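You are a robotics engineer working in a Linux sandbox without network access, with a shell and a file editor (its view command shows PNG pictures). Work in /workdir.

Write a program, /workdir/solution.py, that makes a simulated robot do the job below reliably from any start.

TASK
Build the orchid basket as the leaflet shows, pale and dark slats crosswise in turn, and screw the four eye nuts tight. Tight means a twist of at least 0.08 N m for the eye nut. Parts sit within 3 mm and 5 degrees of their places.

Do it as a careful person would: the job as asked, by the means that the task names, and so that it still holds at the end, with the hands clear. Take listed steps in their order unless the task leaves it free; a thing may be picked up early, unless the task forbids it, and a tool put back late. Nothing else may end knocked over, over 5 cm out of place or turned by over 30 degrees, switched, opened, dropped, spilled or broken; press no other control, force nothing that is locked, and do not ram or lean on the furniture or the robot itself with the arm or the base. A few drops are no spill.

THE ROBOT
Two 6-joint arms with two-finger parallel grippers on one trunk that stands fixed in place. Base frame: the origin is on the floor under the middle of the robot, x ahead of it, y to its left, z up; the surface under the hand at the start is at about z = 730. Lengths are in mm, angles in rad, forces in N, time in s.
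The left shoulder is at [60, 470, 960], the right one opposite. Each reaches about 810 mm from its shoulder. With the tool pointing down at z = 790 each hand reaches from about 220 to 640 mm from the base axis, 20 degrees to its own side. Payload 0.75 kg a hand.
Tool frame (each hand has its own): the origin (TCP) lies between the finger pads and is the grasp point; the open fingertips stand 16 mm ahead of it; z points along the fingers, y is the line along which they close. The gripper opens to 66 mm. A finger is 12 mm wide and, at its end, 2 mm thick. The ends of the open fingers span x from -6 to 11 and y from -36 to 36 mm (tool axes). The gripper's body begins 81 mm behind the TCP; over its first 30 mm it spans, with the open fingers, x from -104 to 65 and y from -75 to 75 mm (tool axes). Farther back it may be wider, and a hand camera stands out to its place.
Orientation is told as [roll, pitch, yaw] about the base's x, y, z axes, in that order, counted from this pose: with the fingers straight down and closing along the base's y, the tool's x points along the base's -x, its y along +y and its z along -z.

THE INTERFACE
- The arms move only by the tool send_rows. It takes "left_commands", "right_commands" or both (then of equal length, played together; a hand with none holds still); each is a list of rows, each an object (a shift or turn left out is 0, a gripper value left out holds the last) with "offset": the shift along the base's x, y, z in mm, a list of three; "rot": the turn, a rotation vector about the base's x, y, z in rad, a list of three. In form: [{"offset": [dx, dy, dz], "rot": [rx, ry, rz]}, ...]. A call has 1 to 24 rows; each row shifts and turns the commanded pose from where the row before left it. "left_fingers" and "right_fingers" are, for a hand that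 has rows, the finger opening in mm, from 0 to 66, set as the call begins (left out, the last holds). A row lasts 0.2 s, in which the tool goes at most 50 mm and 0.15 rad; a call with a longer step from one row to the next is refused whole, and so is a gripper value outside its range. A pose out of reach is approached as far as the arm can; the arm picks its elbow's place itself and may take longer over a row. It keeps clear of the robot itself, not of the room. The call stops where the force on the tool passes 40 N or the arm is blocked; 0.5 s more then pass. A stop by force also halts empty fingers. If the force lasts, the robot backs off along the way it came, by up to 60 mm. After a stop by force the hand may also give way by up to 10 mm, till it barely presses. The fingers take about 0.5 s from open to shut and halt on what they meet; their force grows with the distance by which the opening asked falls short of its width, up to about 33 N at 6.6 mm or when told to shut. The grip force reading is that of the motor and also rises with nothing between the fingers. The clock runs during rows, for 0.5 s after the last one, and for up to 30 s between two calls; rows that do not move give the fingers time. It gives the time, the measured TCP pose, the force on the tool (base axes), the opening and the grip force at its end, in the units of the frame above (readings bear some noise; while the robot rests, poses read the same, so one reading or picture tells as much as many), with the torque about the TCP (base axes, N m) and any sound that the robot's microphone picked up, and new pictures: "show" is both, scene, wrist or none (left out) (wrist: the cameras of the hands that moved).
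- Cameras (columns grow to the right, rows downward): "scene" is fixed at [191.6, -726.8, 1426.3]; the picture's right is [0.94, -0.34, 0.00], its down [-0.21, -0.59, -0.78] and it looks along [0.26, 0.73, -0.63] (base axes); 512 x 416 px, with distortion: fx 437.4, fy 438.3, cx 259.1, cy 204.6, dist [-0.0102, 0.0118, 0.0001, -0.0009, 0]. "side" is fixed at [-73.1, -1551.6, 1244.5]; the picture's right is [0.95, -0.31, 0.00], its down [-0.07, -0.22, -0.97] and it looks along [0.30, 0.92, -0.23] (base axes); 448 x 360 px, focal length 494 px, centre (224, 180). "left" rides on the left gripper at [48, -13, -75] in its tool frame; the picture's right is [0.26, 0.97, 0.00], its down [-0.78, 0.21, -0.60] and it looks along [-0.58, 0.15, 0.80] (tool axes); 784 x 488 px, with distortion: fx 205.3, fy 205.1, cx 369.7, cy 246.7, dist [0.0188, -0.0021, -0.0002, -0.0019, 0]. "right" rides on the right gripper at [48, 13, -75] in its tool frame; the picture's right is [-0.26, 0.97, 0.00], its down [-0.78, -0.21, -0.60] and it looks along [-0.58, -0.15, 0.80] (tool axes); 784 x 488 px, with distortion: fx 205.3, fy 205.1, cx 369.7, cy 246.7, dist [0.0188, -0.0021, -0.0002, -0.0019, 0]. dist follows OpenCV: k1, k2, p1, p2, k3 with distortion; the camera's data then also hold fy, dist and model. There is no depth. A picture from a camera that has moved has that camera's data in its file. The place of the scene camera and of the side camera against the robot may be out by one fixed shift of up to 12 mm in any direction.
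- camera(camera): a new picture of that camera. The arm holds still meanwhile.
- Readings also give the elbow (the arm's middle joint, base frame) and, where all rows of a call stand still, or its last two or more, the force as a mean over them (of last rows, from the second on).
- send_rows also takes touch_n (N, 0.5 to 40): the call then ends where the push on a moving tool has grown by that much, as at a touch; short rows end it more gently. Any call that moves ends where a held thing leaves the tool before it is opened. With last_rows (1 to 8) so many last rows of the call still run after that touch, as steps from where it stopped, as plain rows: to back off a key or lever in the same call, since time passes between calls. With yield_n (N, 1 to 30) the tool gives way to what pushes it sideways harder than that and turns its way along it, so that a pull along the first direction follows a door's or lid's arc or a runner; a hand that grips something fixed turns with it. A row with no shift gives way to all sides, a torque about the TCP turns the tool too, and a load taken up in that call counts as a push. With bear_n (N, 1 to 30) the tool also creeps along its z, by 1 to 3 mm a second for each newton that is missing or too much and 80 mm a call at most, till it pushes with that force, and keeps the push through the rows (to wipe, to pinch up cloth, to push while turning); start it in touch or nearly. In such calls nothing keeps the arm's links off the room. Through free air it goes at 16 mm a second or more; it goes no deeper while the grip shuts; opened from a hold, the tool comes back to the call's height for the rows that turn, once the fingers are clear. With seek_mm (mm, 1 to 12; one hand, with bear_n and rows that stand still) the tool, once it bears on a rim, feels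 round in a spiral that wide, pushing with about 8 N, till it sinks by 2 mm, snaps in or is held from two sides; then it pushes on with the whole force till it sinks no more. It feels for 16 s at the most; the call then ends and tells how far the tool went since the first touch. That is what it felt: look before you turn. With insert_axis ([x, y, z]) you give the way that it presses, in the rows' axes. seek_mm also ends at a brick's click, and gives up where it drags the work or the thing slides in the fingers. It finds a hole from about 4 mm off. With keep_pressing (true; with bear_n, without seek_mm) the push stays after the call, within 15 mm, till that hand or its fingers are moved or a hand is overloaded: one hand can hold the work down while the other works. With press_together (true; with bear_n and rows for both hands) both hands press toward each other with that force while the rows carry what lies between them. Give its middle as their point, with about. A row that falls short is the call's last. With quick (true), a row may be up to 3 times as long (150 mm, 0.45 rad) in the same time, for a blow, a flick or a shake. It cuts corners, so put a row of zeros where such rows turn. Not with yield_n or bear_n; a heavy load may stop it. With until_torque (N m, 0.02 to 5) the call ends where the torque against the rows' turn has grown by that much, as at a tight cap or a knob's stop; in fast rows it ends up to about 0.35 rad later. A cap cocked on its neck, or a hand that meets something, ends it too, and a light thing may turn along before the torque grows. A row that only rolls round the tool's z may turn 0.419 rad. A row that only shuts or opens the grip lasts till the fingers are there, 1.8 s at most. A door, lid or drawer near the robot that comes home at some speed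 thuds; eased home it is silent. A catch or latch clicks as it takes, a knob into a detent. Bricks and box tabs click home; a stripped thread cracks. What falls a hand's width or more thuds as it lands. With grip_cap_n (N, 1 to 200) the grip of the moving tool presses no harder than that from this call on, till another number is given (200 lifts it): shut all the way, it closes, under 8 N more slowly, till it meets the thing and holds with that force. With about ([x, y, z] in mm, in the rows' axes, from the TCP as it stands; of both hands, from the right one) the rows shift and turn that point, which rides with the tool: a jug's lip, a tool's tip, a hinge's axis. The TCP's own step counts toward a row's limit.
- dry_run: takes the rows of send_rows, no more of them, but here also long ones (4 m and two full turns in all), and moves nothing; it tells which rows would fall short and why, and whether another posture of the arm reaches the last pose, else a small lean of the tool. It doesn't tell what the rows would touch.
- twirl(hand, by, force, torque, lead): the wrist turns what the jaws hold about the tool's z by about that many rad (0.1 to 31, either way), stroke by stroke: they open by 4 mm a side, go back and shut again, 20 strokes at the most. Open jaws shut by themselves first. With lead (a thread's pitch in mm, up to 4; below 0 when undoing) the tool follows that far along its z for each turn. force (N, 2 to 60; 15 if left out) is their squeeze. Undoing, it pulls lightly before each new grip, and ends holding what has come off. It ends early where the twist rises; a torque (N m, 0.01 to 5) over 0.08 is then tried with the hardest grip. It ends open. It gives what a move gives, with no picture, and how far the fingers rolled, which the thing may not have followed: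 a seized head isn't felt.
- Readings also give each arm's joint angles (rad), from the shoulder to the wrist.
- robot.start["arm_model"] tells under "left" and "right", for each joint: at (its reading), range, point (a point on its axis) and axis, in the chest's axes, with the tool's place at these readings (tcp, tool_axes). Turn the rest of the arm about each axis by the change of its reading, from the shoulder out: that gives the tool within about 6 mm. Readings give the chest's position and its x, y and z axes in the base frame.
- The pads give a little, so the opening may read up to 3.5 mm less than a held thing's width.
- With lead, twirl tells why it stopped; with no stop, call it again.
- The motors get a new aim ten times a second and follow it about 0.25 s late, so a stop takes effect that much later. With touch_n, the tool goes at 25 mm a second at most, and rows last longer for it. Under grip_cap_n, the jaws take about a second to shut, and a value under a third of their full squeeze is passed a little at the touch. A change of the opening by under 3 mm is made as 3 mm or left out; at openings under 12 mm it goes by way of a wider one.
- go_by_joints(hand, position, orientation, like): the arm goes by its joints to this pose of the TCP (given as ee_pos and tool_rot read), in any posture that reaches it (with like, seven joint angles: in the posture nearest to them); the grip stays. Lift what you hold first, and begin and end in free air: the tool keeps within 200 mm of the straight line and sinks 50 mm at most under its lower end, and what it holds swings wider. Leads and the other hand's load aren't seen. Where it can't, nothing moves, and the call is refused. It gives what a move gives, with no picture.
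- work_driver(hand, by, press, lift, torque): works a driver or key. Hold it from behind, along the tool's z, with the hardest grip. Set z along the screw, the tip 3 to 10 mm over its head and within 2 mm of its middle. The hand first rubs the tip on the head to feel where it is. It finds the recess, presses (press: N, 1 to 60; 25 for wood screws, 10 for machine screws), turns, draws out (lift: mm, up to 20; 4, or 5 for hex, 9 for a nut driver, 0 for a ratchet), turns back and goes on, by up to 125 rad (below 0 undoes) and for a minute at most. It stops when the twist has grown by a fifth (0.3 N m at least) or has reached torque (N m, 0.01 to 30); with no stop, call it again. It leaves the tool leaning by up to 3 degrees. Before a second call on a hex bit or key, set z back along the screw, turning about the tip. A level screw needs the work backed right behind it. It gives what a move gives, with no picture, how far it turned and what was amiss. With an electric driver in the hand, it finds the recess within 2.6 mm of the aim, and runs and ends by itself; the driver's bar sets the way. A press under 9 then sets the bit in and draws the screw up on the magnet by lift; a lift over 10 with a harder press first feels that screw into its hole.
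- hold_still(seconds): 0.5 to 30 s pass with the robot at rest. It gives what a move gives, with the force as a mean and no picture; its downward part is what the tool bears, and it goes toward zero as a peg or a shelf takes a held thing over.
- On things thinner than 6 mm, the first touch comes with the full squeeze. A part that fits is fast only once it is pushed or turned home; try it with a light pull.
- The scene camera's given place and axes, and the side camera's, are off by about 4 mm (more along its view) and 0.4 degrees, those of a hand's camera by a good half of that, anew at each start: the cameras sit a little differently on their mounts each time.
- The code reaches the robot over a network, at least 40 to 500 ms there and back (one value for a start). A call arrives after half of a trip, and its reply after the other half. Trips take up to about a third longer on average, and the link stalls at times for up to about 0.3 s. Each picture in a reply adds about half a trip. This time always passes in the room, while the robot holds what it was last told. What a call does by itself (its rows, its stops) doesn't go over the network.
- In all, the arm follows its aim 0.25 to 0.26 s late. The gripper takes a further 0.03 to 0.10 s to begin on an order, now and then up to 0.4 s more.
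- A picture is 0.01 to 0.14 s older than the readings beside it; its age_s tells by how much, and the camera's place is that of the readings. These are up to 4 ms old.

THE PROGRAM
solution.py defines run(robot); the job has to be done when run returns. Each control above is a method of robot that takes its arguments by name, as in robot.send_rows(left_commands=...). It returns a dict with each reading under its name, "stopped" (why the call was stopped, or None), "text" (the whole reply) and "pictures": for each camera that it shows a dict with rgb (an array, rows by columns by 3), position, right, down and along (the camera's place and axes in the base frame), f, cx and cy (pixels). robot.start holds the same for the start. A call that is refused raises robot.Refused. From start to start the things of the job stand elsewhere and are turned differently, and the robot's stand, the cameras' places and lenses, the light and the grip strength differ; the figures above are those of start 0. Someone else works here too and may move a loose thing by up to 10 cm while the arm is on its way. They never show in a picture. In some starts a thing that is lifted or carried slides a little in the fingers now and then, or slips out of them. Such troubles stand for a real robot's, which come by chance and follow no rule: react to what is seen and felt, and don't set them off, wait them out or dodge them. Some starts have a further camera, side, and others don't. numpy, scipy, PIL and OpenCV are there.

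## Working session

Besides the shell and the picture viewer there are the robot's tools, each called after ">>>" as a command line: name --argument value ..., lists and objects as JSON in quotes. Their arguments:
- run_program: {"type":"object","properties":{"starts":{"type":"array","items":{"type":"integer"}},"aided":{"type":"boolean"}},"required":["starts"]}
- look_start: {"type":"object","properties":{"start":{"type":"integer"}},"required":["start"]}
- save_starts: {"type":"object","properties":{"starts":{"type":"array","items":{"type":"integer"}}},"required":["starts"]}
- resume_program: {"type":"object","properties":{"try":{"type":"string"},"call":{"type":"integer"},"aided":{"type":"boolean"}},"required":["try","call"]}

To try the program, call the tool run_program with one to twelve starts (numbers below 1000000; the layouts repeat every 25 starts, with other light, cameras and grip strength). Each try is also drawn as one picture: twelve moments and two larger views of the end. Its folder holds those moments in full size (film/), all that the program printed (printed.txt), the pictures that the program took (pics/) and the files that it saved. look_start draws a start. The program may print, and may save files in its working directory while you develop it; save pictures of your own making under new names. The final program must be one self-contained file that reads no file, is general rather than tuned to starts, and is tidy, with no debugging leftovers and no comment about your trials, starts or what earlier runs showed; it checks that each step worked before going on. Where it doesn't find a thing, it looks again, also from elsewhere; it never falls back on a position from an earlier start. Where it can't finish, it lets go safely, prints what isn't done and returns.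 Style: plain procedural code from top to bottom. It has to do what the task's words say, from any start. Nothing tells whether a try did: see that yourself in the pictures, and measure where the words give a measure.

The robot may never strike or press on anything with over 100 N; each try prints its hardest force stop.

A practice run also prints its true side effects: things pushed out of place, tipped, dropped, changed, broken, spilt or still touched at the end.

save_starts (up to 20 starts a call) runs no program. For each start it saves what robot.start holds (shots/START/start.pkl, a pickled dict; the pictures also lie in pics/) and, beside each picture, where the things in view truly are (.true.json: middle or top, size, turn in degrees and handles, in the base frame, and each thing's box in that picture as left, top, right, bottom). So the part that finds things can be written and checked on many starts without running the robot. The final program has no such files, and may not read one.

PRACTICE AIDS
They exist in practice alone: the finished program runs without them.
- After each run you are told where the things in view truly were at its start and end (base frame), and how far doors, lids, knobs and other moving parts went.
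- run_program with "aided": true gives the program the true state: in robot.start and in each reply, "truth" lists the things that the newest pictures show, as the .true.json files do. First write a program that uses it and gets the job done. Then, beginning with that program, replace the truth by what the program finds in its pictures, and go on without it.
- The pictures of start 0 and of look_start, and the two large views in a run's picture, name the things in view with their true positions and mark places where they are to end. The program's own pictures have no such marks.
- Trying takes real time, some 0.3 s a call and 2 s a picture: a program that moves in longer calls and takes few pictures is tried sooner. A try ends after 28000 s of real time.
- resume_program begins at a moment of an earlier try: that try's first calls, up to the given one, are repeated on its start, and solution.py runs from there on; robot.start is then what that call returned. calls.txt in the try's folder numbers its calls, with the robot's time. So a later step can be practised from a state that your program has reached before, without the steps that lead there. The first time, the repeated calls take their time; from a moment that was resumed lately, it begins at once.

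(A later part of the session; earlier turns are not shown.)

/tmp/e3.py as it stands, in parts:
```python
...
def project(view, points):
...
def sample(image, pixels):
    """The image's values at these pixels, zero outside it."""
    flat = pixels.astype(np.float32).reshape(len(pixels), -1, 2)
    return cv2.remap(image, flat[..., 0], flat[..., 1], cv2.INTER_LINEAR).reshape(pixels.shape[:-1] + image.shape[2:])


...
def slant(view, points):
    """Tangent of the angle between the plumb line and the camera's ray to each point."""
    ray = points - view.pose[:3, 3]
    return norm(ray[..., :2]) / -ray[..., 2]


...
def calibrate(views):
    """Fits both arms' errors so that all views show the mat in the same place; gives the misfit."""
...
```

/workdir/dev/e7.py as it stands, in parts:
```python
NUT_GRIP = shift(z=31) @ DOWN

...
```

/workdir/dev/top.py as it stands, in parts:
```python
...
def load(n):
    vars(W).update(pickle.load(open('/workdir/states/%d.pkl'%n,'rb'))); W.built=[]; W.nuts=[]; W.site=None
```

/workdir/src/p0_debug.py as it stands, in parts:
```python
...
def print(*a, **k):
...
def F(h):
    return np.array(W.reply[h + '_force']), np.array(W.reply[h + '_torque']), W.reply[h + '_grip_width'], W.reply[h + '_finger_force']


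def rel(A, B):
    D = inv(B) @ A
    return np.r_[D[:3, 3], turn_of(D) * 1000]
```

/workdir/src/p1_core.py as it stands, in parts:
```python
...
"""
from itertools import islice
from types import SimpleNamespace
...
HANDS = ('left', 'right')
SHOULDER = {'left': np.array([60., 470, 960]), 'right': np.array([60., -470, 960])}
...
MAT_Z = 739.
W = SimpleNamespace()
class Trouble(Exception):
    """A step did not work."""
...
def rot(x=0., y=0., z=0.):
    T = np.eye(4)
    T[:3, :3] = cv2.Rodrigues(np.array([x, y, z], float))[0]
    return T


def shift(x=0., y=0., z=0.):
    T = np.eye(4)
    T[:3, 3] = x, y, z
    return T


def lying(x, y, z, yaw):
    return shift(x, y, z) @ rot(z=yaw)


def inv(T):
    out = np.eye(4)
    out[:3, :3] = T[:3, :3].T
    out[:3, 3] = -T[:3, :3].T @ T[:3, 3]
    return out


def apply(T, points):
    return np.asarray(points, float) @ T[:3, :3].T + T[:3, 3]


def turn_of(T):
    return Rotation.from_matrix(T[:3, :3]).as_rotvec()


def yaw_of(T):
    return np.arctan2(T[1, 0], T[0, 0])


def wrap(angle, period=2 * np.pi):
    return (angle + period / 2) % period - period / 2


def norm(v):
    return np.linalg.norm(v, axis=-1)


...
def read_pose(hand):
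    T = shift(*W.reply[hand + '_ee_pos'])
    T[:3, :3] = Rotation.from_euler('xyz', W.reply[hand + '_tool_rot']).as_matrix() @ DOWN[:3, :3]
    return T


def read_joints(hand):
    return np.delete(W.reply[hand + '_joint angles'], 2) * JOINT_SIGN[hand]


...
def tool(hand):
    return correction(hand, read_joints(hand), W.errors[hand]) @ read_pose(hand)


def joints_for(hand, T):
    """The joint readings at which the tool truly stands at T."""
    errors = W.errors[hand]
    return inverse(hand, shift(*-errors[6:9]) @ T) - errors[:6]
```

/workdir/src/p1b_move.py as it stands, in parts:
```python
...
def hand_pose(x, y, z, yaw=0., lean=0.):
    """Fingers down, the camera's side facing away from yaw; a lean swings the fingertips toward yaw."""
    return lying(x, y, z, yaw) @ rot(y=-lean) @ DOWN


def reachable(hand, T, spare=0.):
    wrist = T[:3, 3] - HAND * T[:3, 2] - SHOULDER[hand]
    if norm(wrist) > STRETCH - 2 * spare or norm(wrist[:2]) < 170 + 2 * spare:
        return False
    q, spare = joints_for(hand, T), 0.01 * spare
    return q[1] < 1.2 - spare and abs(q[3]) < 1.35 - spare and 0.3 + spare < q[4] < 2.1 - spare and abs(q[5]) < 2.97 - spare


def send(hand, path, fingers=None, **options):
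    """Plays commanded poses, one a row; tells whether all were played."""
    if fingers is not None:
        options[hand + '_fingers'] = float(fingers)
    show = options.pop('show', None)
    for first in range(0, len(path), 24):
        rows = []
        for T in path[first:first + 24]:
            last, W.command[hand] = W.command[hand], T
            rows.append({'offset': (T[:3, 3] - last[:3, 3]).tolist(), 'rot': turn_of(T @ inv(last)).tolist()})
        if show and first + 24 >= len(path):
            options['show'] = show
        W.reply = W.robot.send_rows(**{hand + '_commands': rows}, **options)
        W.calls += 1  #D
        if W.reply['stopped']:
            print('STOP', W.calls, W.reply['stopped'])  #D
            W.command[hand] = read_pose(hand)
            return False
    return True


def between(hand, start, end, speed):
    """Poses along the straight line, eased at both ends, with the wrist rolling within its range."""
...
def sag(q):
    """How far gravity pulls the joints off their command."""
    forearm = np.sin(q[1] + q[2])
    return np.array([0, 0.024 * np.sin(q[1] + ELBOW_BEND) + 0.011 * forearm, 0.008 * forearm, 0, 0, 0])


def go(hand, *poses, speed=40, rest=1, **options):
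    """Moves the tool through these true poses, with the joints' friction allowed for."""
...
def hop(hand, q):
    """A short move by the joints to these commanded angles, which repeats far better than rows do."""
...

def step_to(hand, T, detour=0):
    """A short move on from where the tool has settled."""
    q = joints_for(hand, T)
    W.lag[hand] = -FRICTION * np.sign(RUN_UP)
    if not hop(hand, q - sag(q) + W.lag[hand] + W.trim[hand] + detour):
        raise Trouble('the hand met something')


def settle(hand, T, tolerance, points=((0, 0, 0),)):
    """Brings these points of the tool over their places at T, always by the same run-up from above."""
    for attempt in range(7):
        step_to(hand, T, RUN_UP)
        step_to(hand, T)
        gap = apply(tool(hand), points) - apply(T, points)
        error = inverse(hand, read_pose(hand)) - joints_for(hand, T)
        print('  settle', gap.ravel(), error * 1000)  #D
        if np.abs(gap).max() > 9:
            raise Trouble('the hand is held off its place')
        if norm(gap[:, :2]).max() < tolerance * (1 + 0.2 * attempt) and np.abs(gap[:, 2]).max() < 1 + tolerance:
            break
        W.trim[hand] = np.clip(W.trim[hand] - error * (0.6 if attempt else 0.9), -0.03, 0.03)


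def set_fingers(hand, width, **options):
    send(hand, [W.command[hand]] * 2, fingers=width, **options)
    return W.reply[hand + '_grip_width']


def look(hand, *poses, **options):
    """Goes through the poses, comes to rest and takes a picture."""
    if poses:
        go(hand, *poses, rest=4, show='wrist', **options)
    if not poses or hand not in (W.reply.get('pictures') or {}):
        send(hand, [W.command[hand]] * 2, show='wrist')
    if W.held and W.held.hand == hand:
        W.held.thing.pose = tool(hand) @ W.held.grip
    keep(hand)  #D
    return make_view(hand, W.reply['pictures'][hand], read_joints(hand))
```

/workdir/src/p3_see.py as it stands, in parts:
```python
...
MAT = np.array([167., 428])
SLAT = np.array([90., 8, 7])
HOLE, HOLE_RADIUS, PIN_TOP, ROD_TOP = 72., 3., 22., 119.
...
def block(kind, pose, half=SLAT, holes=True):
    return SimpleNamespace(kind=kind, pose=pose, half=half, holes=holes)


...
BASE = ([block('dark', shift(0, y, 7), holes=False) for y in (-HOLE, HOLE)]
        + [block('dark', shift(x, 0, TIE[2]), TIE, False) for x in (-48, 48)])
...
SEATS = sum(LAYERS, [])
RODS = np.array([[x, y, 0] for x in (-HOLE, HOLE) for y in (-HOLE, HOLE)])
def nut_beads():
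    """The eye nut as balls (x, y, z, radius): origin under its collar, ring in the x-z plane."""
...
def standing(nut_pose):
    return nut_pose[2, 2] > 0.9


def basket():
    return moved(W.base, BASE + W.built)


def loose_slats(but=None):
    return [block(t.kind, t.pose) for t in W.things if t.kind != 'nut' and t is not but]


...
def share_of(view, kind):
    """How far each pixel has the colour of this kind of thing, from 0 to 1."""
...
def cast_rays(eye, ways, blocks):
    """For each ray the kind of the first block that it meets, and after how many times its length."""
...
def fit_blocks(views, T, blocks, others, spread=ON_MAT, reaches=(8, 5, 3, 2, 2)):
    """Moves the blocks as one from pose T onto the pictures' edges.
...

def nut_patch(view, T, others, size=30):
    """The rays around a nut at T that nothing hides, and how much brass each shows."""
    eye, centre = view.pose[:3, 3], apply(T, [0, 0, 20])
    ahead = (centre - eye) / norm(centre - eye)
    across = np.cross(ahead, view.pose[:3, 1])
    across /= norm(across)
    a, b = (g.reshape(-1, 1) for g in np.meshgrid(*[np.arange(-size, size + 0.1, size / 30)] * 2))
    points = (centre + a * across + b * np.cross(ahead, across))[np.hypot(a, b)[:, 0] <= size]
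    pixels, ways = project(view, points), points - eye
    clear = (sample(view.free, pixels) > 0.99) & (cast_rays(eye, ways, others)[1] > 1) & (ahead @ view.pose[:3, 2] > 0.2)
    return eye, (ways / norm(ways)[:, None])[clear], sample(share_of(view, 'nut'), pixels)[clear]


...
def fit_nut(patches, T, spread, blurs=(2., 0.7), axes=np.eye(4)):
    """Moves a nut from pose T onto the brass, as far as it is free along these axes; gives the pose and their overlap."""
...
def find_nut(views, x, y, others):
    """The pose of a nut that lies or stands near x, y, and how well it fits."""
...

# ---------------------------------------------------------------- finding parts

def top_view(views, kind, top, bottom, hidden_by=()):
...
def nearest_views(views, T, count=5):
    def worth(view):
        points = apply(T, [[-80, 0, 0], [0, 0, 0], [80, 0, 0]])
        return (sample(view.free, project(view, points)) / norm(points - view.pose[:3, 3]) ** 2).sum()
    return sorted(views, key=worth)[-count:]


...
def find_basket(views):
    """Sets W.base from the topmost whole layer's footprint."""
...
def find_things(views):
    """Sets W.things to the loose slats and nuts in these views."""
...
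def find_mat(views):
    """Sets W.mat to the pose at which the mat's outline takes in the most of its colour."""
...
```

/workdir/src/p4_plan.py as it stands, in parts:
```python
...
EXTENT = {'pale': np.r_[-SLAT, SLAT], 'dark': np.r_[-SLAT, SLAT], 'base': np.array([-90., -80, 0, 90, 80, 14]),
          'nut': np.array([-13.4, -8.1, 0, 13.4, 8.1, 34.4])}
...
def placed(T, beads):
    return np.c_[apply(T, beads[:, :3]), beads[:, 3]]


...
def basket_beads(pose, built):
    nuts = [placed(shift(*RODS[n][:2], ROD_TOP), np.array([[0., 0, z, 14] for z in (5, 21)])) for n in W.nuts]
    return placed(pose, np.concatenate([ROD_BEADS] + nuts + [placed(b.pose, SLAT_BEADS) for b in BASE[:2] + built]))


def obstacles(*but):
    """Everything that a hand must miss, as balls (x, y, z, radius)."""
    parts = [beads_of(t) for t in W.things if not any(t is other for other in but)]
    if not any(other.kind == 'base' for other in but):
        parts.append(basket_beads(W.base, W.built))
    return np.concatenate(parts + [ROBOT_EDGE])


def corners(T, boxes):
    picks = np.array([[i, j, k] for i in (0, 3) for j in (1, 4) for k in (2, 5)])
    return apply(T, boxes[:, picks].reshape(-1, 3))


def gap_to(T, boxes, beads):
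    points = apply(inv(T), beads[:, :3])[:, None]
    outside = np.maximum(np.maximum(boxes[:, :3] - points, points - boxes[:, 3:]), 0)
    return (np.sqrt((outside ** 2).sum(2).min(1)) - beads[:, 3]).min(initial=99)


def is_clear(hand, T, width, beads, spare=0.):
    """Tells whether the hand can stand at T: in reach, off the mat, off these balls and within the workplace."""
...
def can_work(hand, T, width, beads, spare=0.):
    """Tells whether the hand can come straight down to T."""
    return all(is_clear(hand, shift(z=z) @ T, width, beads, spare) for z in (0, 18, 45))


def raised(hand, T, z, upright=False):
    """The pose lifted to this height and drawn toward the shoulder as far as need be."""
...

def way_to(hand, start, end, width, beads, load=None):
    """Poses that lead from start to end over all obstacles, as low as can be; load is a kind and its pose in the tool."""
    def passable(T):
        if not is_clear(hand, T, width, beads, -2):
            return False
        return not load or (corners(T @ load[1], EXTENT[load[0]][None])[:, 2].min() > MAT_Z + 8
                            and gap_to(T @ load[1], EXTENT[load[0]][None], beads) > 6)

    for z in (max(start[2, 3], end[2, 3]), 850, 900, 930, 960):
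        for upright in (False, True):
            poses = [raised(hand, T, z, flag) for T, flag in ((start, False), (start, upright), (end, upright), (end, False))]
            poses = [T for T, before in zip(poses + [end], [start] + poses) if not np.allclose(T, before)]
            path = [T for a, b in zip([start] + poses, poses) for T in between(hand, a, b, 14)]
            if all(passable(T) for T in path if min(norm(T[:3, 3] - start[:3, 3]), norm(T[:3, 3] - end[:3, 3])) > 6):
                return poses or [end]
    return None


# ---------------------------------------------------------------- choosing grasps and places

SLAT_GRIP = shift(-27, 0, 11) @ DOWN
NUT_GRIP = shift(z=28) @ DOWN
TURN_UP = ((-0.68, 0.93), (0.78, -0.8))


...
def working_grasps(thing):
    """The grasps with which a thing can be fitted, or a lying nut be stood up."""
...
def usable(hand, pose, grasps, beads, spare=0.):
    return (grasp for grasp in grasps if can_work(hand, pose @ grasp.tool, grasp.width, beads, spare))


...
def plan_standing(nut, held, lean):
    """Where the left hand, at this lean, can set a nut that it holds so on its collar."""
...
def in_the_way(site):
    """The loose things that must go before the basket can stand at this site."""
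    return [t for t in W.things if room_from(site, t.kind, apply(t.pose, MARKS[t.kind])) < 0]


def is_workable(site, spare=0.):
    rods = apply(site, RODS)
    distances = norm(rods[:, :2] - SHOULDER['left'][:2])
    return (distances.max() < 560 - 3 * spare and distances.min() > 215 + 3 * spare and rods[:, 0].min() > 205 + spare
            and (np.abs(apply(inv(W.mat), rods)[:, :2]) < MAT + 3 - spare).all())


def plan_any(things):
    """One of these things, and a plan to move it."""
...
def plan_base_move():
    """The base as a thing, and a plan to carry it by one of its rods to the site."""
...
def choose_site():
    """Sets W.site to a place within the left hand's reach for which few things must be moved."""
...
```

View /tmp/a.png

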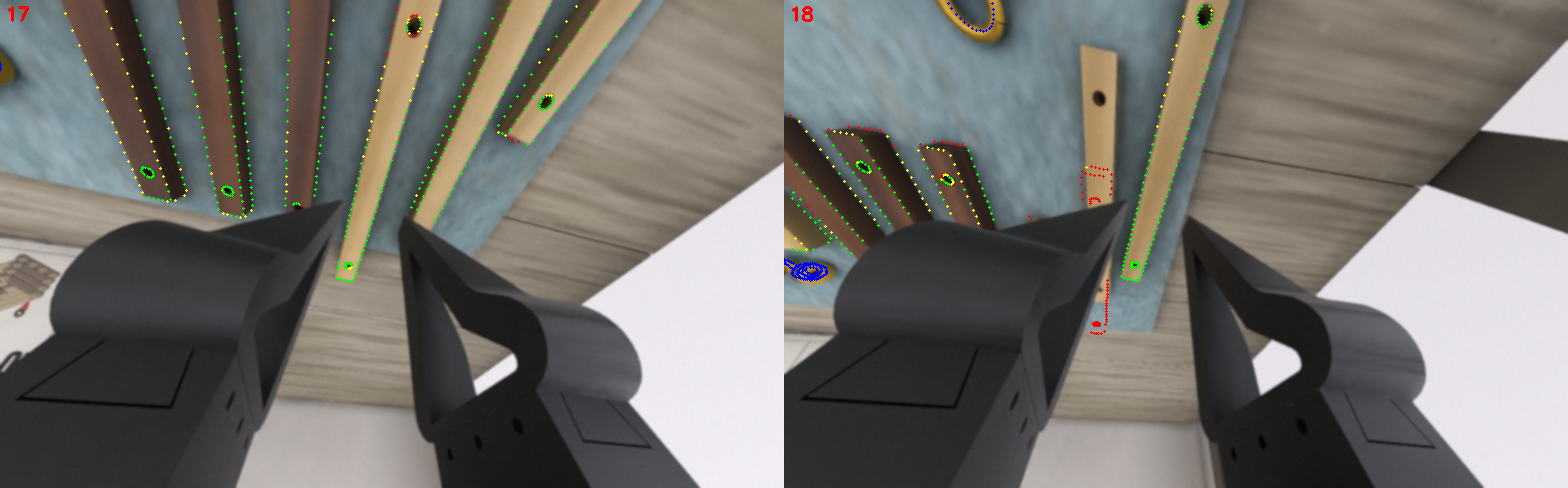

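```bash
cd /workdir; cp -r src /workdir/dev/src_016; python3 - <<'E'
import re
def sub(f,a,b):
    s=open(f).read(); assert s.count(a)==1,(f,a,s.count(a)); open(f,'w').write(s.replace(a,b))
f='src/p1b_move.py'
sub(f,"""            W.command[hand] = read_pose(hand)
            return False
    return True
""","""            W.command[hand] = read_pose(hand)
            return False
        if W.reply.get('sound') or W.reply.get('sounds'): print('SOUND', W.reply.get('sound'), W.reply.get('sounds'))  #D
    return True
""")
sub(f,"""def step_to(""",'''def stay(hand):
    """Makes the commanded pose known again after a stop."""
    hop(hand, read_joints(hand) - sag(read_joints(hand)))
    W.lag[hand] = np.zeros(6)


def step_to(''')
sub(f,"if np.abs(gap).max() > 9:","if np.abs(gap).max() > (9 if attempt else 16):")
sub(f,"""        send(hand, [W.command[hand]] * 2, show='wrist')
""","""        W.reply = {**W.reply, **W.robot.camera(camera=hand)}
        W.calls += 1  #D
""")
f='src/p4_plan.py'
s=open(f).read()
a=s.index("def way_to("); b=s.index("# ---------------------------------------------------------------- choosing grasps")
s=s[:a]+'''def way_to(hand, start, end, width, beads, load=None):
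    """Poses that lead from start to end over all obstacles, as low as can be; load is a kind and its pose in the tool."""
    def passable(T, margin):
        gaps = np.array([T[:3, 3] - start[:3, 3], T[:3, 3] - end[:3, 3]])
        if norm(gaps).min() < 6:
            return True
        wider = beads + [0, 0, 0, min(margin, 0.4 * norm(gaps[:, :2]).min())]
        if not is_clear(hand, T, width, wider, -2):
            return False
        return not load or (corners(T @ load[1], EXTENT[load[0]][None])[:, 2].min() > MAT_Z + 8
                            and gap_to(T @ load[1], EXTENT[load[0]][None], wider) > 4)

    heights = [max(start[2, 3], end[2, 3])] + [z for z in (850, 905, 935, 965) if z > max(start[2, 3], end[2, 3])]
    for margin, detour, z, upright in product((12, 6, 1), (False, True), heights, (False, True)):
        poses = [raised(hand, T, z, flag) for T, flag in ((start, False), (start, upright), (end, upright), (end, False))]
        if detour:
            poses[2:2] = [raised(hand, shift(x=max(0, 370 - T[0, 3])) @ T, z) for T in poses[1:3]]
        poses = [T for T, before in zip(poses + [end], [start] + poses) if not np.allclose(T, before)]
        if all(passable(T, margin) for a, b in zip([start] + poses, poses) for T in between(hand, a, b, 14)):
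            return poses or [end]
    return None


'''+s[b:]
s=s.replace("NUT_GRIP = shift(z=28)","NUT_GRIP = shift(z=31)")
s=s.replace("for n in W.nuts]\n    return placed(pose","for n in W.turns]\n    return placed(pose")
open(f,'w').write(s)
sub('src/p1_core.py',"import islice","import islice, product")

f='src/p3_see.py'
sub(f,"""def nut_patch(""",'''def fit_slat_near(view, guesses, kind, others, spread):
    """The best fit of a slat from these poses, by its outline and its holes."""
    fits = []
    for guess in guesses:
        fits.append(fit_blocks([view], guess, [block(kind, shift())], others, spread))
        if min(fits[-1][1:]) > 0.7:
            break
    print('  fits', np.array([f[1:] for f in fits]).ravel())  #D
    return max(fits, key=lambda fit: fit[1] + fit[2])


def nut_patch(''')
sub(f,"""# ---------------------------------------------------------------- finding parts
""",'''def find_nut_on(views, rod):
    """The pose of a nut on this rod, and how well it fits."""
    T = W.base @ shift(*RODS[rod][:2], ROD_TOP - 4.5)
    patches = [patch for patch in (nut_patch(view, T, [], 24) for view in nearest_views(views, T, 3)) if len(patch[1]) > 1500]
    if not patches:
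        return T, 0.
    spread = np.array([1, 1, 4, 0.02, 0.02, 1])
    rough = [(eye, ways[::4], brass[::4]) for eye, ways, brass in patches]
    best = max((fit_nut(rough, T @ rot(z=yaw), spread, (3., 1.)) for yaw in np.arange(4) * np.pi / 4), key=lambda fit: fit[1])
    return fit_nut(patches, T @ rot(z=yaw_of(inv(T) @ best[0])), spread)


# ---------------------------------------------------------------- finding parts
''')
E
cat > src/p5_act.py <<'E'


# ---------------------------------------------------------------- picking and placing

HOVER = shift(z=50)
PARKED = (270, 440, 980, 0.0, 0.0)
IN_HAND = {'pale': np.array([3, 0.7, 3, 0.004, 0.05, 0.006]), 'dark': np.array([3, 0.7, 3, 0.004, 0.05, 0.006]),
           'base': np.array([5, 5, 5, 0.05, 0.05, 0.05]), 'nut': np.array([2, 0.7, 2, 0.03, 0.15, 0.1])}
NEAR_MAT = np.array([20, 20, 0.4, 0.001, 0.001, 0.2])


def mirrored(hand, x, y, z, yaw, lean):
    side = 1 if hand == 'left' else -1
    return hand_pose(x, side * y, z, side * yaw, lean)


def route(hand, end):
    """A clear way from where the hand is."""
    held, width = W.held, W.reply[hand + '_grip_width'] + 3
    beads = obstacles(held.thing) if held else obstacles()
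    way = way_to(hand, tool(hand), end, width, beads, held and (held.thing.kind, held.grip))
    if not way:
        print('no way', tool(hand), end)  #D
        raise Trouble('there is no clear way')
    return way


def park(hand):
    here, end = tool(hand), mirrored(hand, *PARKED)
    if norm(here[:3, 3] - end[:3, 3]) > 25:
        beads = obstacles() if W.mat is not None and W.base is not None else None
        go(hand, *(beads is not None and way_to(hand, here, end, 44, beads) or [raised(hand, here, 940), end]))


def scenery(but):
    """The blocks that may hide this thing."""
    return loose_slats(but) + (basket() if but.kind != 'base' else [])


def level(T, z):
    return lying(T[0, 3], T[1, 3], z, yaw_of(T))


def sight(view, thing):
    """Corrects the pose of a thing that rests on the mat."""
    others = scenery(thing)
    if thing.kind == 'nut':
        T, met = find_nut([view], *apply(thing.pose, [0, 0, 18])[:2], others)
        T = min((T, T @ rot(z=np.pi)), key=lambda T: norm(turn_of(inv(thing.pose) @ T)))
    elif thing.kind == 'base':
        for reaches in ((8, 5, 3, 2, 2), (20, 14, 9, 5, 3, 2, 2)):
            T, met, _ = fit_blocks([view], level(thing.pose, MAT_Z), BASE + W.built, others, NEAR_MAT, reaches)
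            if met > 0.55:
                break
    else:
        guesses = [level(thing.pose, MAT_Z + SLAT[2]) @ shift(x) for x in (0, -5, 5, -10, 10, -15, 15)]
        T, met, holes = fit_slat_near(view, guesses, thing.kind, others, NEAR_MAT)
        met *= holes > 0.3
    print('sight', thing.kind, T[:3, 3], rel(T, thing.pose), round(met, 2))  #D
    if met < 0.55:
        raise Trouble('a part is not where it was')
    thing.pose = T
    if thing.kind == 'base':
        W.base = T


def sight_basket(view):
    sight(view, SimpleNamespace(kind='base', pose=W.base))


def check_surroundings(view, T):
    """Makes sure that nothing unknown lies on the mat near T."""
    points = T[:3, 3] * [1, 1, 0] + np.moveaxis(np.mgrid[-120:121:2, -120:121:2, :1][..., 0], 0, -1) + [0, 0, MAT_Z + 7]
    pixels, eye = project(view, points), view.pose[:3, 3]
    strange = ((sample(sum(share_of(view, kind) for kind in ('pale', 'dark', 'nut')), pixels) > 0.7)
               & (sample(view.free, pixels) > 0.99) & (slant(view, points) < 1.4)
               & (np.abs(apply(inv(W.mat), points))[..., :2] < MAT - 18).all(-1))
    nuts = [t.pose for t in W.things if t.kind == 'nut'] + [W.base @ shift(*RODS[n][:2], ROD_TOP - 7) for n in W.turns]
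    known = (basket() + loose_slats() + [block('nut', pose @ shift(z=17), np.array([14, 14, 18.])) for pose in nuts]
             + [block('rod', W.base @ shift(*rod[:2], ROD_TOP / 2), np.array([1, 1, ROD_TOP / 2])) for rod in RODS])
    strange[strange] = cast_rays(eye, points[strange] - eye, [block(b.kind, b.pose, b.half + 5) for b in known])[0] == 'none'
    area = 4 * cv2.erode(strange.astype(np.uint8), np.ones((2, 2), np.uint8)).sum()
    if area: print('strange', area)  #D
    if area > 120:
        raise Trouble('something has been moved')


def is_gripping(hand, size):
    return size - 4.5 < W.reply[hand + '_grip_width'] < size + 2.5


def check_held(view):
    """Finds how the thing now sits in the fingers."""
    held, thing = W.held, W.held.thing
    if not is_gripping(held.hand, held.grasp.size):
        print(F(held.hand))  #D
        raise Trouble('a part has slipped out')
    here = tool(held.hand)
    T, spread, others = here @ held.first, IN_HAND[thing.kind], scenery(thing)
    if thing.kind == 'nut':
        T, met = fit_nut([nut_patch(view, T, [])], T, spread, axes=here)
    elif thing.kind == 'base':
        T, met, _ = fit_blocks([view], T, BASE, others, spread, (12, 8, 5, 3, 2, 2))
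    else:
        guesses = [here @ held.grip] + [T @ shift(x, 0, z) for z in (0, -4) for x in (0, -4, 4, -8, 8, -12, 12)]
        T, met, _ = fit_slat_near(view, guesses, thing.kind, others, spread)
    print('held', thing.kind, rel(inv(here) @ T, held.first), round(met, 2), F(held.hand))  #D
    if met < 0.45:
        raise Trouble('a part sits askew in the fingers')
    thing.pose, held.grip = T, inv(here) @ T


def pick(hand, thing, grasp):
    """Takes a thing off the mat, after a last look at it from close by."""
    print('== pick', hand, thing.kind, thing.pose[:3, 3], 'lean', grasp.lean, grasp.tool[:3, 3])  #D
    park(HANDS[hand == 'left'])
    view = look(hand, *route(hand, HOVER @ thing.pose @ grasp.tool), fingers=grasp.width)
    for attempt in range(3):
        before = thing.pose @ grasp.tool
        sight(view, thing)
        T = thing.pose @ grasp.tool
        check_surroundings(view, T)
        if norm(turn_of(inv(before) @ T)) > 0.5 or not can_work(hand, T, grasp.width, obstacles(thing), -2):
            raise Trouble('a part lies otherwise than it did')
        if attempt and norm(T[:3, 3] - before[:3, 3]) < 2:
            break
        settle(hand, shift(z=20) @ T, 0.6 if grasp.size < 10 else 1)
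        view = look(hand)
    step_to(hand, T)
    miss = apply(inv(tool(hand)), T[:3, 3])
    set_fingers(hand, 0)
    grip = shift(miss[0], 0, miss[2]) @ inv(grasp.hold)
    print('closed', miss, rel(tool(hand), T), F(hand))  #D
    if not is_gripping(hand, grasp.size):
        set_fingers(hand, grasp.width)
        raise Trouble('the fingers have missed a part')
    W.held = SimpleNamespace(hand=hand, thing=thing, grasp=grasp, grip=grip, first=grip, origin=thing.pose)
    go(hand, HOVER @ T, speed=25)


def release(hand, width):
    """Opens the fingers and lifts them clear; gives the view from there."""
    T, W.held = tool(hand), None
    set_fingers(hand, width)
    return look(hand, HOVER @ T, speed=25)


def set_down(T):
    """Lowers the held thing, with the hand over T, till it is on the mat."""
    held = W.held
    pose = T @ held.grip
    if held.thing.kind == 'nut':
        beads = placed(pose, nut_beads())
        lowest = (beads[:, 2] - beads[:, 3]).min()
    else:
        heights = corners(pose, EXTENT[held.thing.kind][None])[:, 2]
        lowest = np.sort(heights)[:4].mean()
    T = shift(z=MAT_Z - lowest) @ T
    settle(held.hand, shift(z=16) @ T, 1.5)
    step_to(held.hand, T)
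    print('down', rel(tool(held.hand), T), F(held.hand))  #D


def put(T, place, width):
    """Carries the held thing till the hand is over T, and leaves it on the mat at this place."""
    hand, thing = W.held.hand, W.held.thing
    print('== put', place[:3, 3], round(yaw_of(place), 2))  #D
    view = look(hand, *route(hand, HOVER @ T), speed=20 if thing.kind == 'base' else 35)
    if thing.kind == 'base':
        W.base = thing.pose
    check_held(view)
    check_surroundings(view, place)
    set_down(T)
    thing.pose = place
    if thing.kind == 'base':
        W.base = place
    sight(release(hand, width), thing)


def move_thing(thing, plan):
    hand, grasp, place = plan
    pick(hand, thing, grasp)
    put(place @ grasp.hold, place, grasp.width)


# ---------------------------------------------------------------- fitting slats

HOLES = np.array([[-HOLE, 0, -SLAT[2]], [HOLE, 0, -SLAT[2]]])


def seat_for(grasp):
    """The next slat's seat in the base's frame, turned so that the left hand can best bring it there."""
    seat, beads = SEATS[len(W.built)].pose, obstacles()
    height = max(0, ROD_TOP + 31 - seat[2, 3])
    fitting = [T for T in (seat, seat @ rot(z=np.pi))
               if all(is_clear('left', shift(z=z) @ W.base @ T @ grasp.tool, grasp.width, beads, 3) for z in (height - 20, height + 20))
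               and reachable('left', W.base @ T @ grasp.tool, 3)]
    if not fitting:
        raise Trouble('the basket is out of reach')
    return min(fitting, key=lambda T: abs(joints_for('left', W.base @ T @ grasp.tool)[5]))


def seat_gaps(views, seat):
    """How high the ends of a slat stand over this seat, and how well a slat fits there."""
    pose = W.base @ seat.pose
    T, met, _ = fit_blocks(views, pose, [block(seat.kind, shift())], basket() + loose_slats(), np.array([0.5, 0.5, 4, 0.01, 0.04, 0.004]))
    gaps = apply(inv(pose) @ T, HOLES) - HOLES
    print('seated', gaps.ravel(), round(met, 2))  #D
    return gaps[:, 2], met


def fit_slat(slat, grasp):
    """Threads the slat onto its pins or rods and lowers it into its seat."""
    seat = seat_for(grasp)
    pick('left', slat, grasp)
    print('== slat', len(W.built))  #D
    held, tips = W.held, (PIN_TOP if len(W.built) < 2 else ROD_TOP) + SLAT[2] - seat[2, 3]

    def over(height):
        return W.base @ shift(z=height) @ seat @ inv(held.grip)

    def is_threaded():
        step_to('left', over(tips - 3))
        print('lag', tool('left')[2, 3] - over(tips - 3)[2, 3], F('left')[0])  #D
        if tool('left')[2, 3] - over(tips - 3)[2, 3] > 3:
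            return False
        step_to('left', over(max(tips - 9, 0)))
        view = look('left')
        try:
            check_held(view)
            sight_basket(view)
        except Trouble:
            return False
        gaps = apply(inv(W.base @ seat) @ slat.pose, HOLES) - HOLES
        print('gaps', gaps[:, :2].ravel(), gaps[:, 2] - tips)  #D
        return gaps[:, 2].max() < max(tips - 4.5, 2.5) and np.abs(gaps[:, :2]).max() < 3

    for attempt in range(4):
        beads, above = obstacles(slat), W.base @ shift(z=tips + 24) @ seat @ grasp.tool
        above = next((T for T in (above @ shift(y=22), above @ shift(y=-40)) if is_clear('left', T, 20, beads, 12)), above)
        view = look('left', *route('left', above), speed=35)
        check_held(view)
        sight_basket(view)
        check_surroundings(view, W.base)
        slid = inv(grasp.tool) @ inv(held.grip)
        if abs(slid[2, 3]) > 7 or norm(turn_of(slid)) > 0.2:
            raise Trouble('a slat has slid in the fingers')
        settle('left', over(tips + 12), 1.5, apply(held.grip, HOLES))
        settle('left', over(tips + 4), 0.4, apply(held.grip, HOLES))
        if is_threaded():
            break
        print('MISS', len(W.built))  #D
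        go('left', shift(z=33) @ tool('left'), speed=10)
    else:
        raise Trouble('a slat does not go on')
    W.held, W.things = None, [t for t in W.things if t is not slat]
    low = next((z for z in np.arange(1, tips - 9, 2) if is_clear('left', over(z), grasp.width, beads, 4)), None)
    if low is not None:
        go('left', over(low), speed=12)
        print('lowered', low, rel(tool('left'), over(low)), F('left'))  #D
    view = release('left', grasp.width)
    sight_basket(view)
    gaps, met = seat_gaps([view], SEATS[len(W.built)])
    if met < 0.4 or gaps.max() > 6:
        raise Trouble('a slat is not in its seat')
    W.built.append(SEATS[len(W.built)])


# ---------------------------------------------------------------- fitting nuts

PITCH, FREE_TURNING, STOP_TORQUE = 0.8, 33., 0.1


def stand_up(nut, grasp):
    """Takes a lying nut with the hand leaning one way and sets it on its collar with the hand leaning the other."""
    plan = plan_standing(nut, inv(grasp.tool), dict(TURN_UP)[grasp.lean])
    if not plan:
        raise Trouble('there is no room to stand a nut up')
    pick('left', nut, grasp)
    put(*plan, 44)


def rod_top(rod):
    return apply(W.base, RODS[rod] + [0, 0, ROD_TOP])


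def over_rod(rod, height, roll, foot=(0, 0, NUT_GRIP[2, 3])):
    """The hand upright, with its wrist at this roll and this point of the tool so high over the rod."""
    T = hand_pose(*rod_top(rod) + [0, 0, height + foot[2]])
    T = T @ rot(z=roll - joints_for('left', T)[5])
    return shift(*rod_top(rod) + [0, 0, height] - apply(T, foot)) @ T


def roll_by(angle, step, **options):
    """Rolls the left wrist; tells whether it went all the way."""
    count = int(abs(angle) / step) + 1
    return send('left', [W.command['left'] @ rot(z=angle * (k + 1) / count) for k in range(count)], **options)


def start_nut(nut, grasp):
    """Sets a standing nut on a bare rod and gives it its first turn."""
    rod = max(set(range(4)) - set(W.turns), key=lambda n: norm(rod_top(n) - SHOULDER['left']))
    pick('left', nut, grasp)
    print('== start nut', rod)  #D
    held = W.held

    def over(height):
        return over_rod(rod, height, -2.6, held.grip[:3, 3])

    for attempt in range(4):
        view = look('left', *route('left', over(25) @ shift(x=-12)), speed=35)
        check_held(view)
        sight_basket(view)
        if held.grip[2, 2] > -0.985 or abs(held.grip[2, 3] - NUT_GRIP[2, 3]) > 5:
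            raise Trouble('a nut has slid in the fingers')
        settle('left', over(12), 1.5, [held.grip[:3, 3]])
        settle('left', over(4), 0.4, [held.grip[:3, 3]])
        step_to('left', over(-3))
        print('lag', tool('left')[2, 3] - over(-3)[2, 3], F('left')[0])  #D
        view = look('left')
        check_held(view)
        sight_basket(view)
        gap = nut.pose[:3, 3] - rod_top(rod)
        print('nut gap', gap, nut.pose[:3, 2])  #D
        if norm(gap[:2]) < 2.2 and gap[2] < -0.7:
            break
        print('MISS nut')  #D
        go('left', shift(z=25) @ tool('left'), speed=10)
    else:
        raise Trouble('a nut does not go on')
    roll_by(5.2, 0.2, until_torque=0.2)
    print('turned', apply(tool('left'), held.grip[:3, 3]) - rod_top(rod), F('left'))  #D
    W.held, W.things, W.turns[rod] = None, [t for t in W.things if t is not nut], 5.2
    set_fingers('left', 40)
    stay('left')
    go('left', over(40), speed=20)


def sight_nut_on(view, rod):
    sight_basket(view)
    T, met = find_nut_on([view], rod)
    print('nut on', rod, T[:3, 3] - rod_top(rod), T[:3, 2], round(yaw_of(T), 2), round(met, 2), 'turned', round(W.turns[rod], 1))  #D
    if met < 0.55 or norm((T[:3, 3] - rod_top(rod))[:2]) > 3.5:
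        raise Trouble('a nut is not on its rod')
    return T


def turn_home(rod, idle):
    """Turns the gripped nut by half a turn, slowly once it nears the slat; tells whether it has come tight."""
    end, stops = read_joints('left')[5] + np.pi, 0
    while end - read_joints('left')[5] > 0.05 and stops < 2:
        before, near = read_joints('left')[5], W.turns[rod] > FREE_TURNING
        free = roll_by(min(end - before, 0.35) if near else end - before, 0.051 if near else 0.25, until_torque=STOP_TORQUE)
        W.turns[rod] += read_joints('left')[5] - before
        twist = W.reply['left_torque'][2]
        print(' turn', round(W.turns[rod], 2), 'z', round(tool('left')[2, 3] - 31 - rod_top(rod)[2], 2), F('left'), free)  #D
        stops = stops + 1 if not free or twist > np.median(idle) + 1.3 * STOP_TORQUE else 0
        if not near and free:
            idle.append(twist)
    return stops == 2


def tighten(rod):
    """Screws the nut on this rod down, half a turn at a time, till it is tight."""
    print('== tighten', rod)  #D
    park('right')
    view, idle = look('left', *route('left', over_rod(rod, 36, -0.6)), fingers=40), [0.04]
    for stroke in range(24):
        height = max(-2 - PITCH * W.turns[rod] / (2 * np.pi), -7)
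        if view:
            nut = sight_nut_on(view, rod)
            roll = wrap(joints_for('left', nut @ NUT_GRIP)[5] + 1.7, np.pi) - 1.7
            roll += np.pi * (roll < -2.9)
        T = over_rod(rod, height, roll)
        gap = tool('left')[:3, 3] - T[:3, 3]
        print('stroke', stroke, gap, round(roll, 2))  #D
        if view or norm(gap[:2]) > 1.2 or abs(gap[2]) > 1.5:
            settle('left', T, 0.6)
        set_fingers('left', 0)
        if not is_gripping('left', 5.8):
            print(F('left'))  #D
            raise Trouble('the fingers have missed a nut')
        tight = turn_home(rod, idle)
        set_fingers('left', 40)
        if tight:
            break
        roll_by(roll - read_joints('left')[5], 0.4)
        view = look('left') if stroke % 4 == 3 or W.turns[rod] > FREE_TURNING + np.pi else None
    else:
        raise Trouble('a nut does not come tight')
    stay('left')
    nut = sight_nut_on(look('left', over_rod(rod, 36, read_joints('left')[5]), speed=20), rod)
    if nut[2, 3] - rod_top(rod)[2] > -4 and W.turns[rod] < FREE_TURNING:
        raise Trouble('a nut binds before it is home')
    W.tight.append(rod)
E
cat > src/p6_job.py <<'E'


# ---------------------------------------------------------------- the job

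SURVEY = ((330, 420, 960, 0.0, 0.0), (490, 400, 930, 0.2, 0.25), (420, 330, 920, 1.3, -0.3), (400, 260, 970, -1.7, 0.1),
          (480, 170, 960, -0.3, 0.3), (400, 60, 960, -0.9, 0.15), (300, 110, 990, 0.1, -0.1))


def begin(robot):
    W.robot, W.reply = robot, robot.start
    W.calls = W.shots = 0  #D
    W.errors = {hand: np.zeros(15) for hand in HANDS}
    W.cast = {hand: (0, 0) for hand in HANDS}
    W.command = {hand: read_pose(hand) for hand in HANDS}
    W.lag = {hand: np.zeros(6) for hand in HANDS}
    W.trim = {hand: np.zeros(6) for hand in HANDS}
    W.built, W.turns, W.tight, W.things = [], {}, [], []
    W.held = W.mat = W.base = W.site = None
    W.calibrated, W.setbacks = False, 0


def survey():
    views = []
    for hand in HANDS[::-1]:
        views += [look(hand, mirrored(hand, *place), fingers=66) for place in SURVEY[::-1]]
        go(hand, mirrored(hand, *PARKED))
    return views


def take_stock():
    """Looks the whole mat over and finds how far the basket has got and where all loose parts are."""
    views = survey()
    if not W.calibrated:
        W.calibrated = calibrate(views) < 0.8
        if not W.calibrated:
            raise Trouble('the cameras do not agree')
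        find_mat(views)
    W.things = []
    find_basket(views)
    if len(W.built) < len(SEATS):
        seat = SEATS[len(W.built)]
        gaps, met = seat_gaps(nearest_views(views, W.base @ seat.pose), seat)
        if met > 0.5 and np.abs(gaps).max() < 5:
            W.built.append(seat)
    else:
        for rod in set(range(4)) - set(W.tight):
            met = find_nut_on(views, rod)[1]
            print('rod', rod, met)  #D
            if met > 0.45:
                W.turns.setdefault(rod, 0.)
            else:
                W.turns.pop(rod, None)
    find_things(views)
    if not W.built and not is_workable(W.base):
        choose_site()


def bring_or_use(things, use):
    """Uses one of these things if the left hand can take it as it lies, else moves one to where it can."""
    things = sorted(things, key=lambda t: (t.kind == 'nut' and not standing(t.pose), t.pose[1, 3]))
    if not things:
        raise Trouble('a part is missing')
    things = things[W.setbacks // 2 % len(things):] + things[:W.setbacks // 2 % len(things)]
    for thing in things:
        grasps = list(usable('left', thing.pose, working_grasps(thing), obstacles(thing), 2))
        if grasps:
            return use(thing, min(grasps[:2], key=lambda grasp: abs(joints_for('left', thing.pose @ grasp.tool)[5])))
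    move = plan_any(things[::-1])
    if not move:
        raise Trouble('no part of the kind needed can be taken')
    move_thing(*move)


def clear_site():
    things = in_the_way(W.site)
    move = plan_any(things) if things else plan_base_move()
    if not move:
        raise Trouble('the site cannot be cleared')
    move_thing(*move)


def use_nut(nut, grasp):
    if standing(nut.pose):
        start_nut(nut, grasp)
    else:
        stand_up(nut, grasp)


def next_step():
    if not W.built and not is_workable(W.base):
        return clear_site()
    W.site = W.base
    if len(W.built) < len(SEATS):
        bring_or_use([t for t in W.things if t.kind == SEATS[len(W.built)].kind], fit_slat)
    elif len(W.turns) > len(W.tight):
        tighten(min(set(W.turns) - set(W.tight)))
    else:
        bring_or_use([t for t in W.things if t.kind == 'nut'], use_nut)


def withdraw():
    """Puts back what a hand still holds, and parks both hands."""
    for hand in HANDS:
        stay(hand)
        held, width = W.held, W.reply[hand + '_grip_width']
        if held and held.hand == hand and width > 2.5:
            T = held.origin @ held.grasp.tool
            go(hand, raised(hand, tool(hand), tool(hand)[2, 3] + 20), speed=10)
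            go(hand, *route(hand, HOVER @ T), speed=25)
            set_down(T)
            held.thing.pose, width = held.origin, held.grasp.width
            if held.thing.kind == 'base':
                W.base = held.origin
        if held and held.hand == hand:
            W.held = None
        if tool(hand)[2, 3] < 930:
            set_fingers(hand, max(width, 24))
            go(hand, shift(z=40) @ tool(hand), speed=15)
    for hand in HANDS:
        park(hand)


def run(robot):
    begin(robot)
    while len(W.tight) < 4 and W.setbacks < 8:
        try:
            withdraw()
            take_stock()
            for _ in range(100):
                if len(W.tight) == 4:
                    break
                before = len(W.built) + len(W.turns) + len(W.tight)
                next_step()
                if len(W.built) + len(W.turns) + len(W.tight) > before:
                    W.setbacks = 0
        except Trouble as trouble:
            W.setbacks += 1
            print('TROUBLE', trouble, W.calls)  #D
    withdraw()
    print('Done' if len(W.tight) == 4 else 'Not done', len(W.built), W.turns, W.tight)
E
grep -n "W.nuts" src/*.py dev/*.py; grep -h "^cal" runs/01[456]*/log.txt runs/01[45]*/printed.txt 2>/dev/null | awk 'NR%4==0' | head -30
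```

```text
dev/dry.py:21:    pick('left',nut,grasp); W.things=[t for t in W.things if t is not nut]; W.nuts.append(len(W.nuts)); W.held=None
dev/dry.py:35:        while len(W.nuts)<4 and len(LOG)<70:
dev/top.py:18:    vars(W).update(pickle.load(open('/workdir/states/%d.pkl'%n,'rb'))); W.built=[]; W.nuts=[]; W.site=None
cal 3207 0.16708411362552889
cal 2510 0.2462962512712879
cal 2639 0.18059033630132704
cal 2642 0.23680602456162164
cal 2973 0.1999051003129234
cal 3335 0.1913674661277447
cal 2203 0.2127191069763657
cal 2957 0.2350464676357914
cal 2702 0.2512103063424101
cal 2898 0.25799437076106424
cal 2568 0.20529774251850125
cal 2668 0.20417793167167464
cal 2727 0.21849801969847765
cal 2795 0.1690404263787979
cal 2663 0.18234037534422043
cal 2707 0.21368742754969536
cal 3049 0.19154397667241382
cal 2651 0.17350112258989148
cal 3064 0.18040655884334633
cal 2013 0.23110904533997434
cal 2892 0.21371424508257053
cal 2606 0.19258472130201443
cal 3387 0.18007381571245556
cal 2709 0.1913341742508975
```

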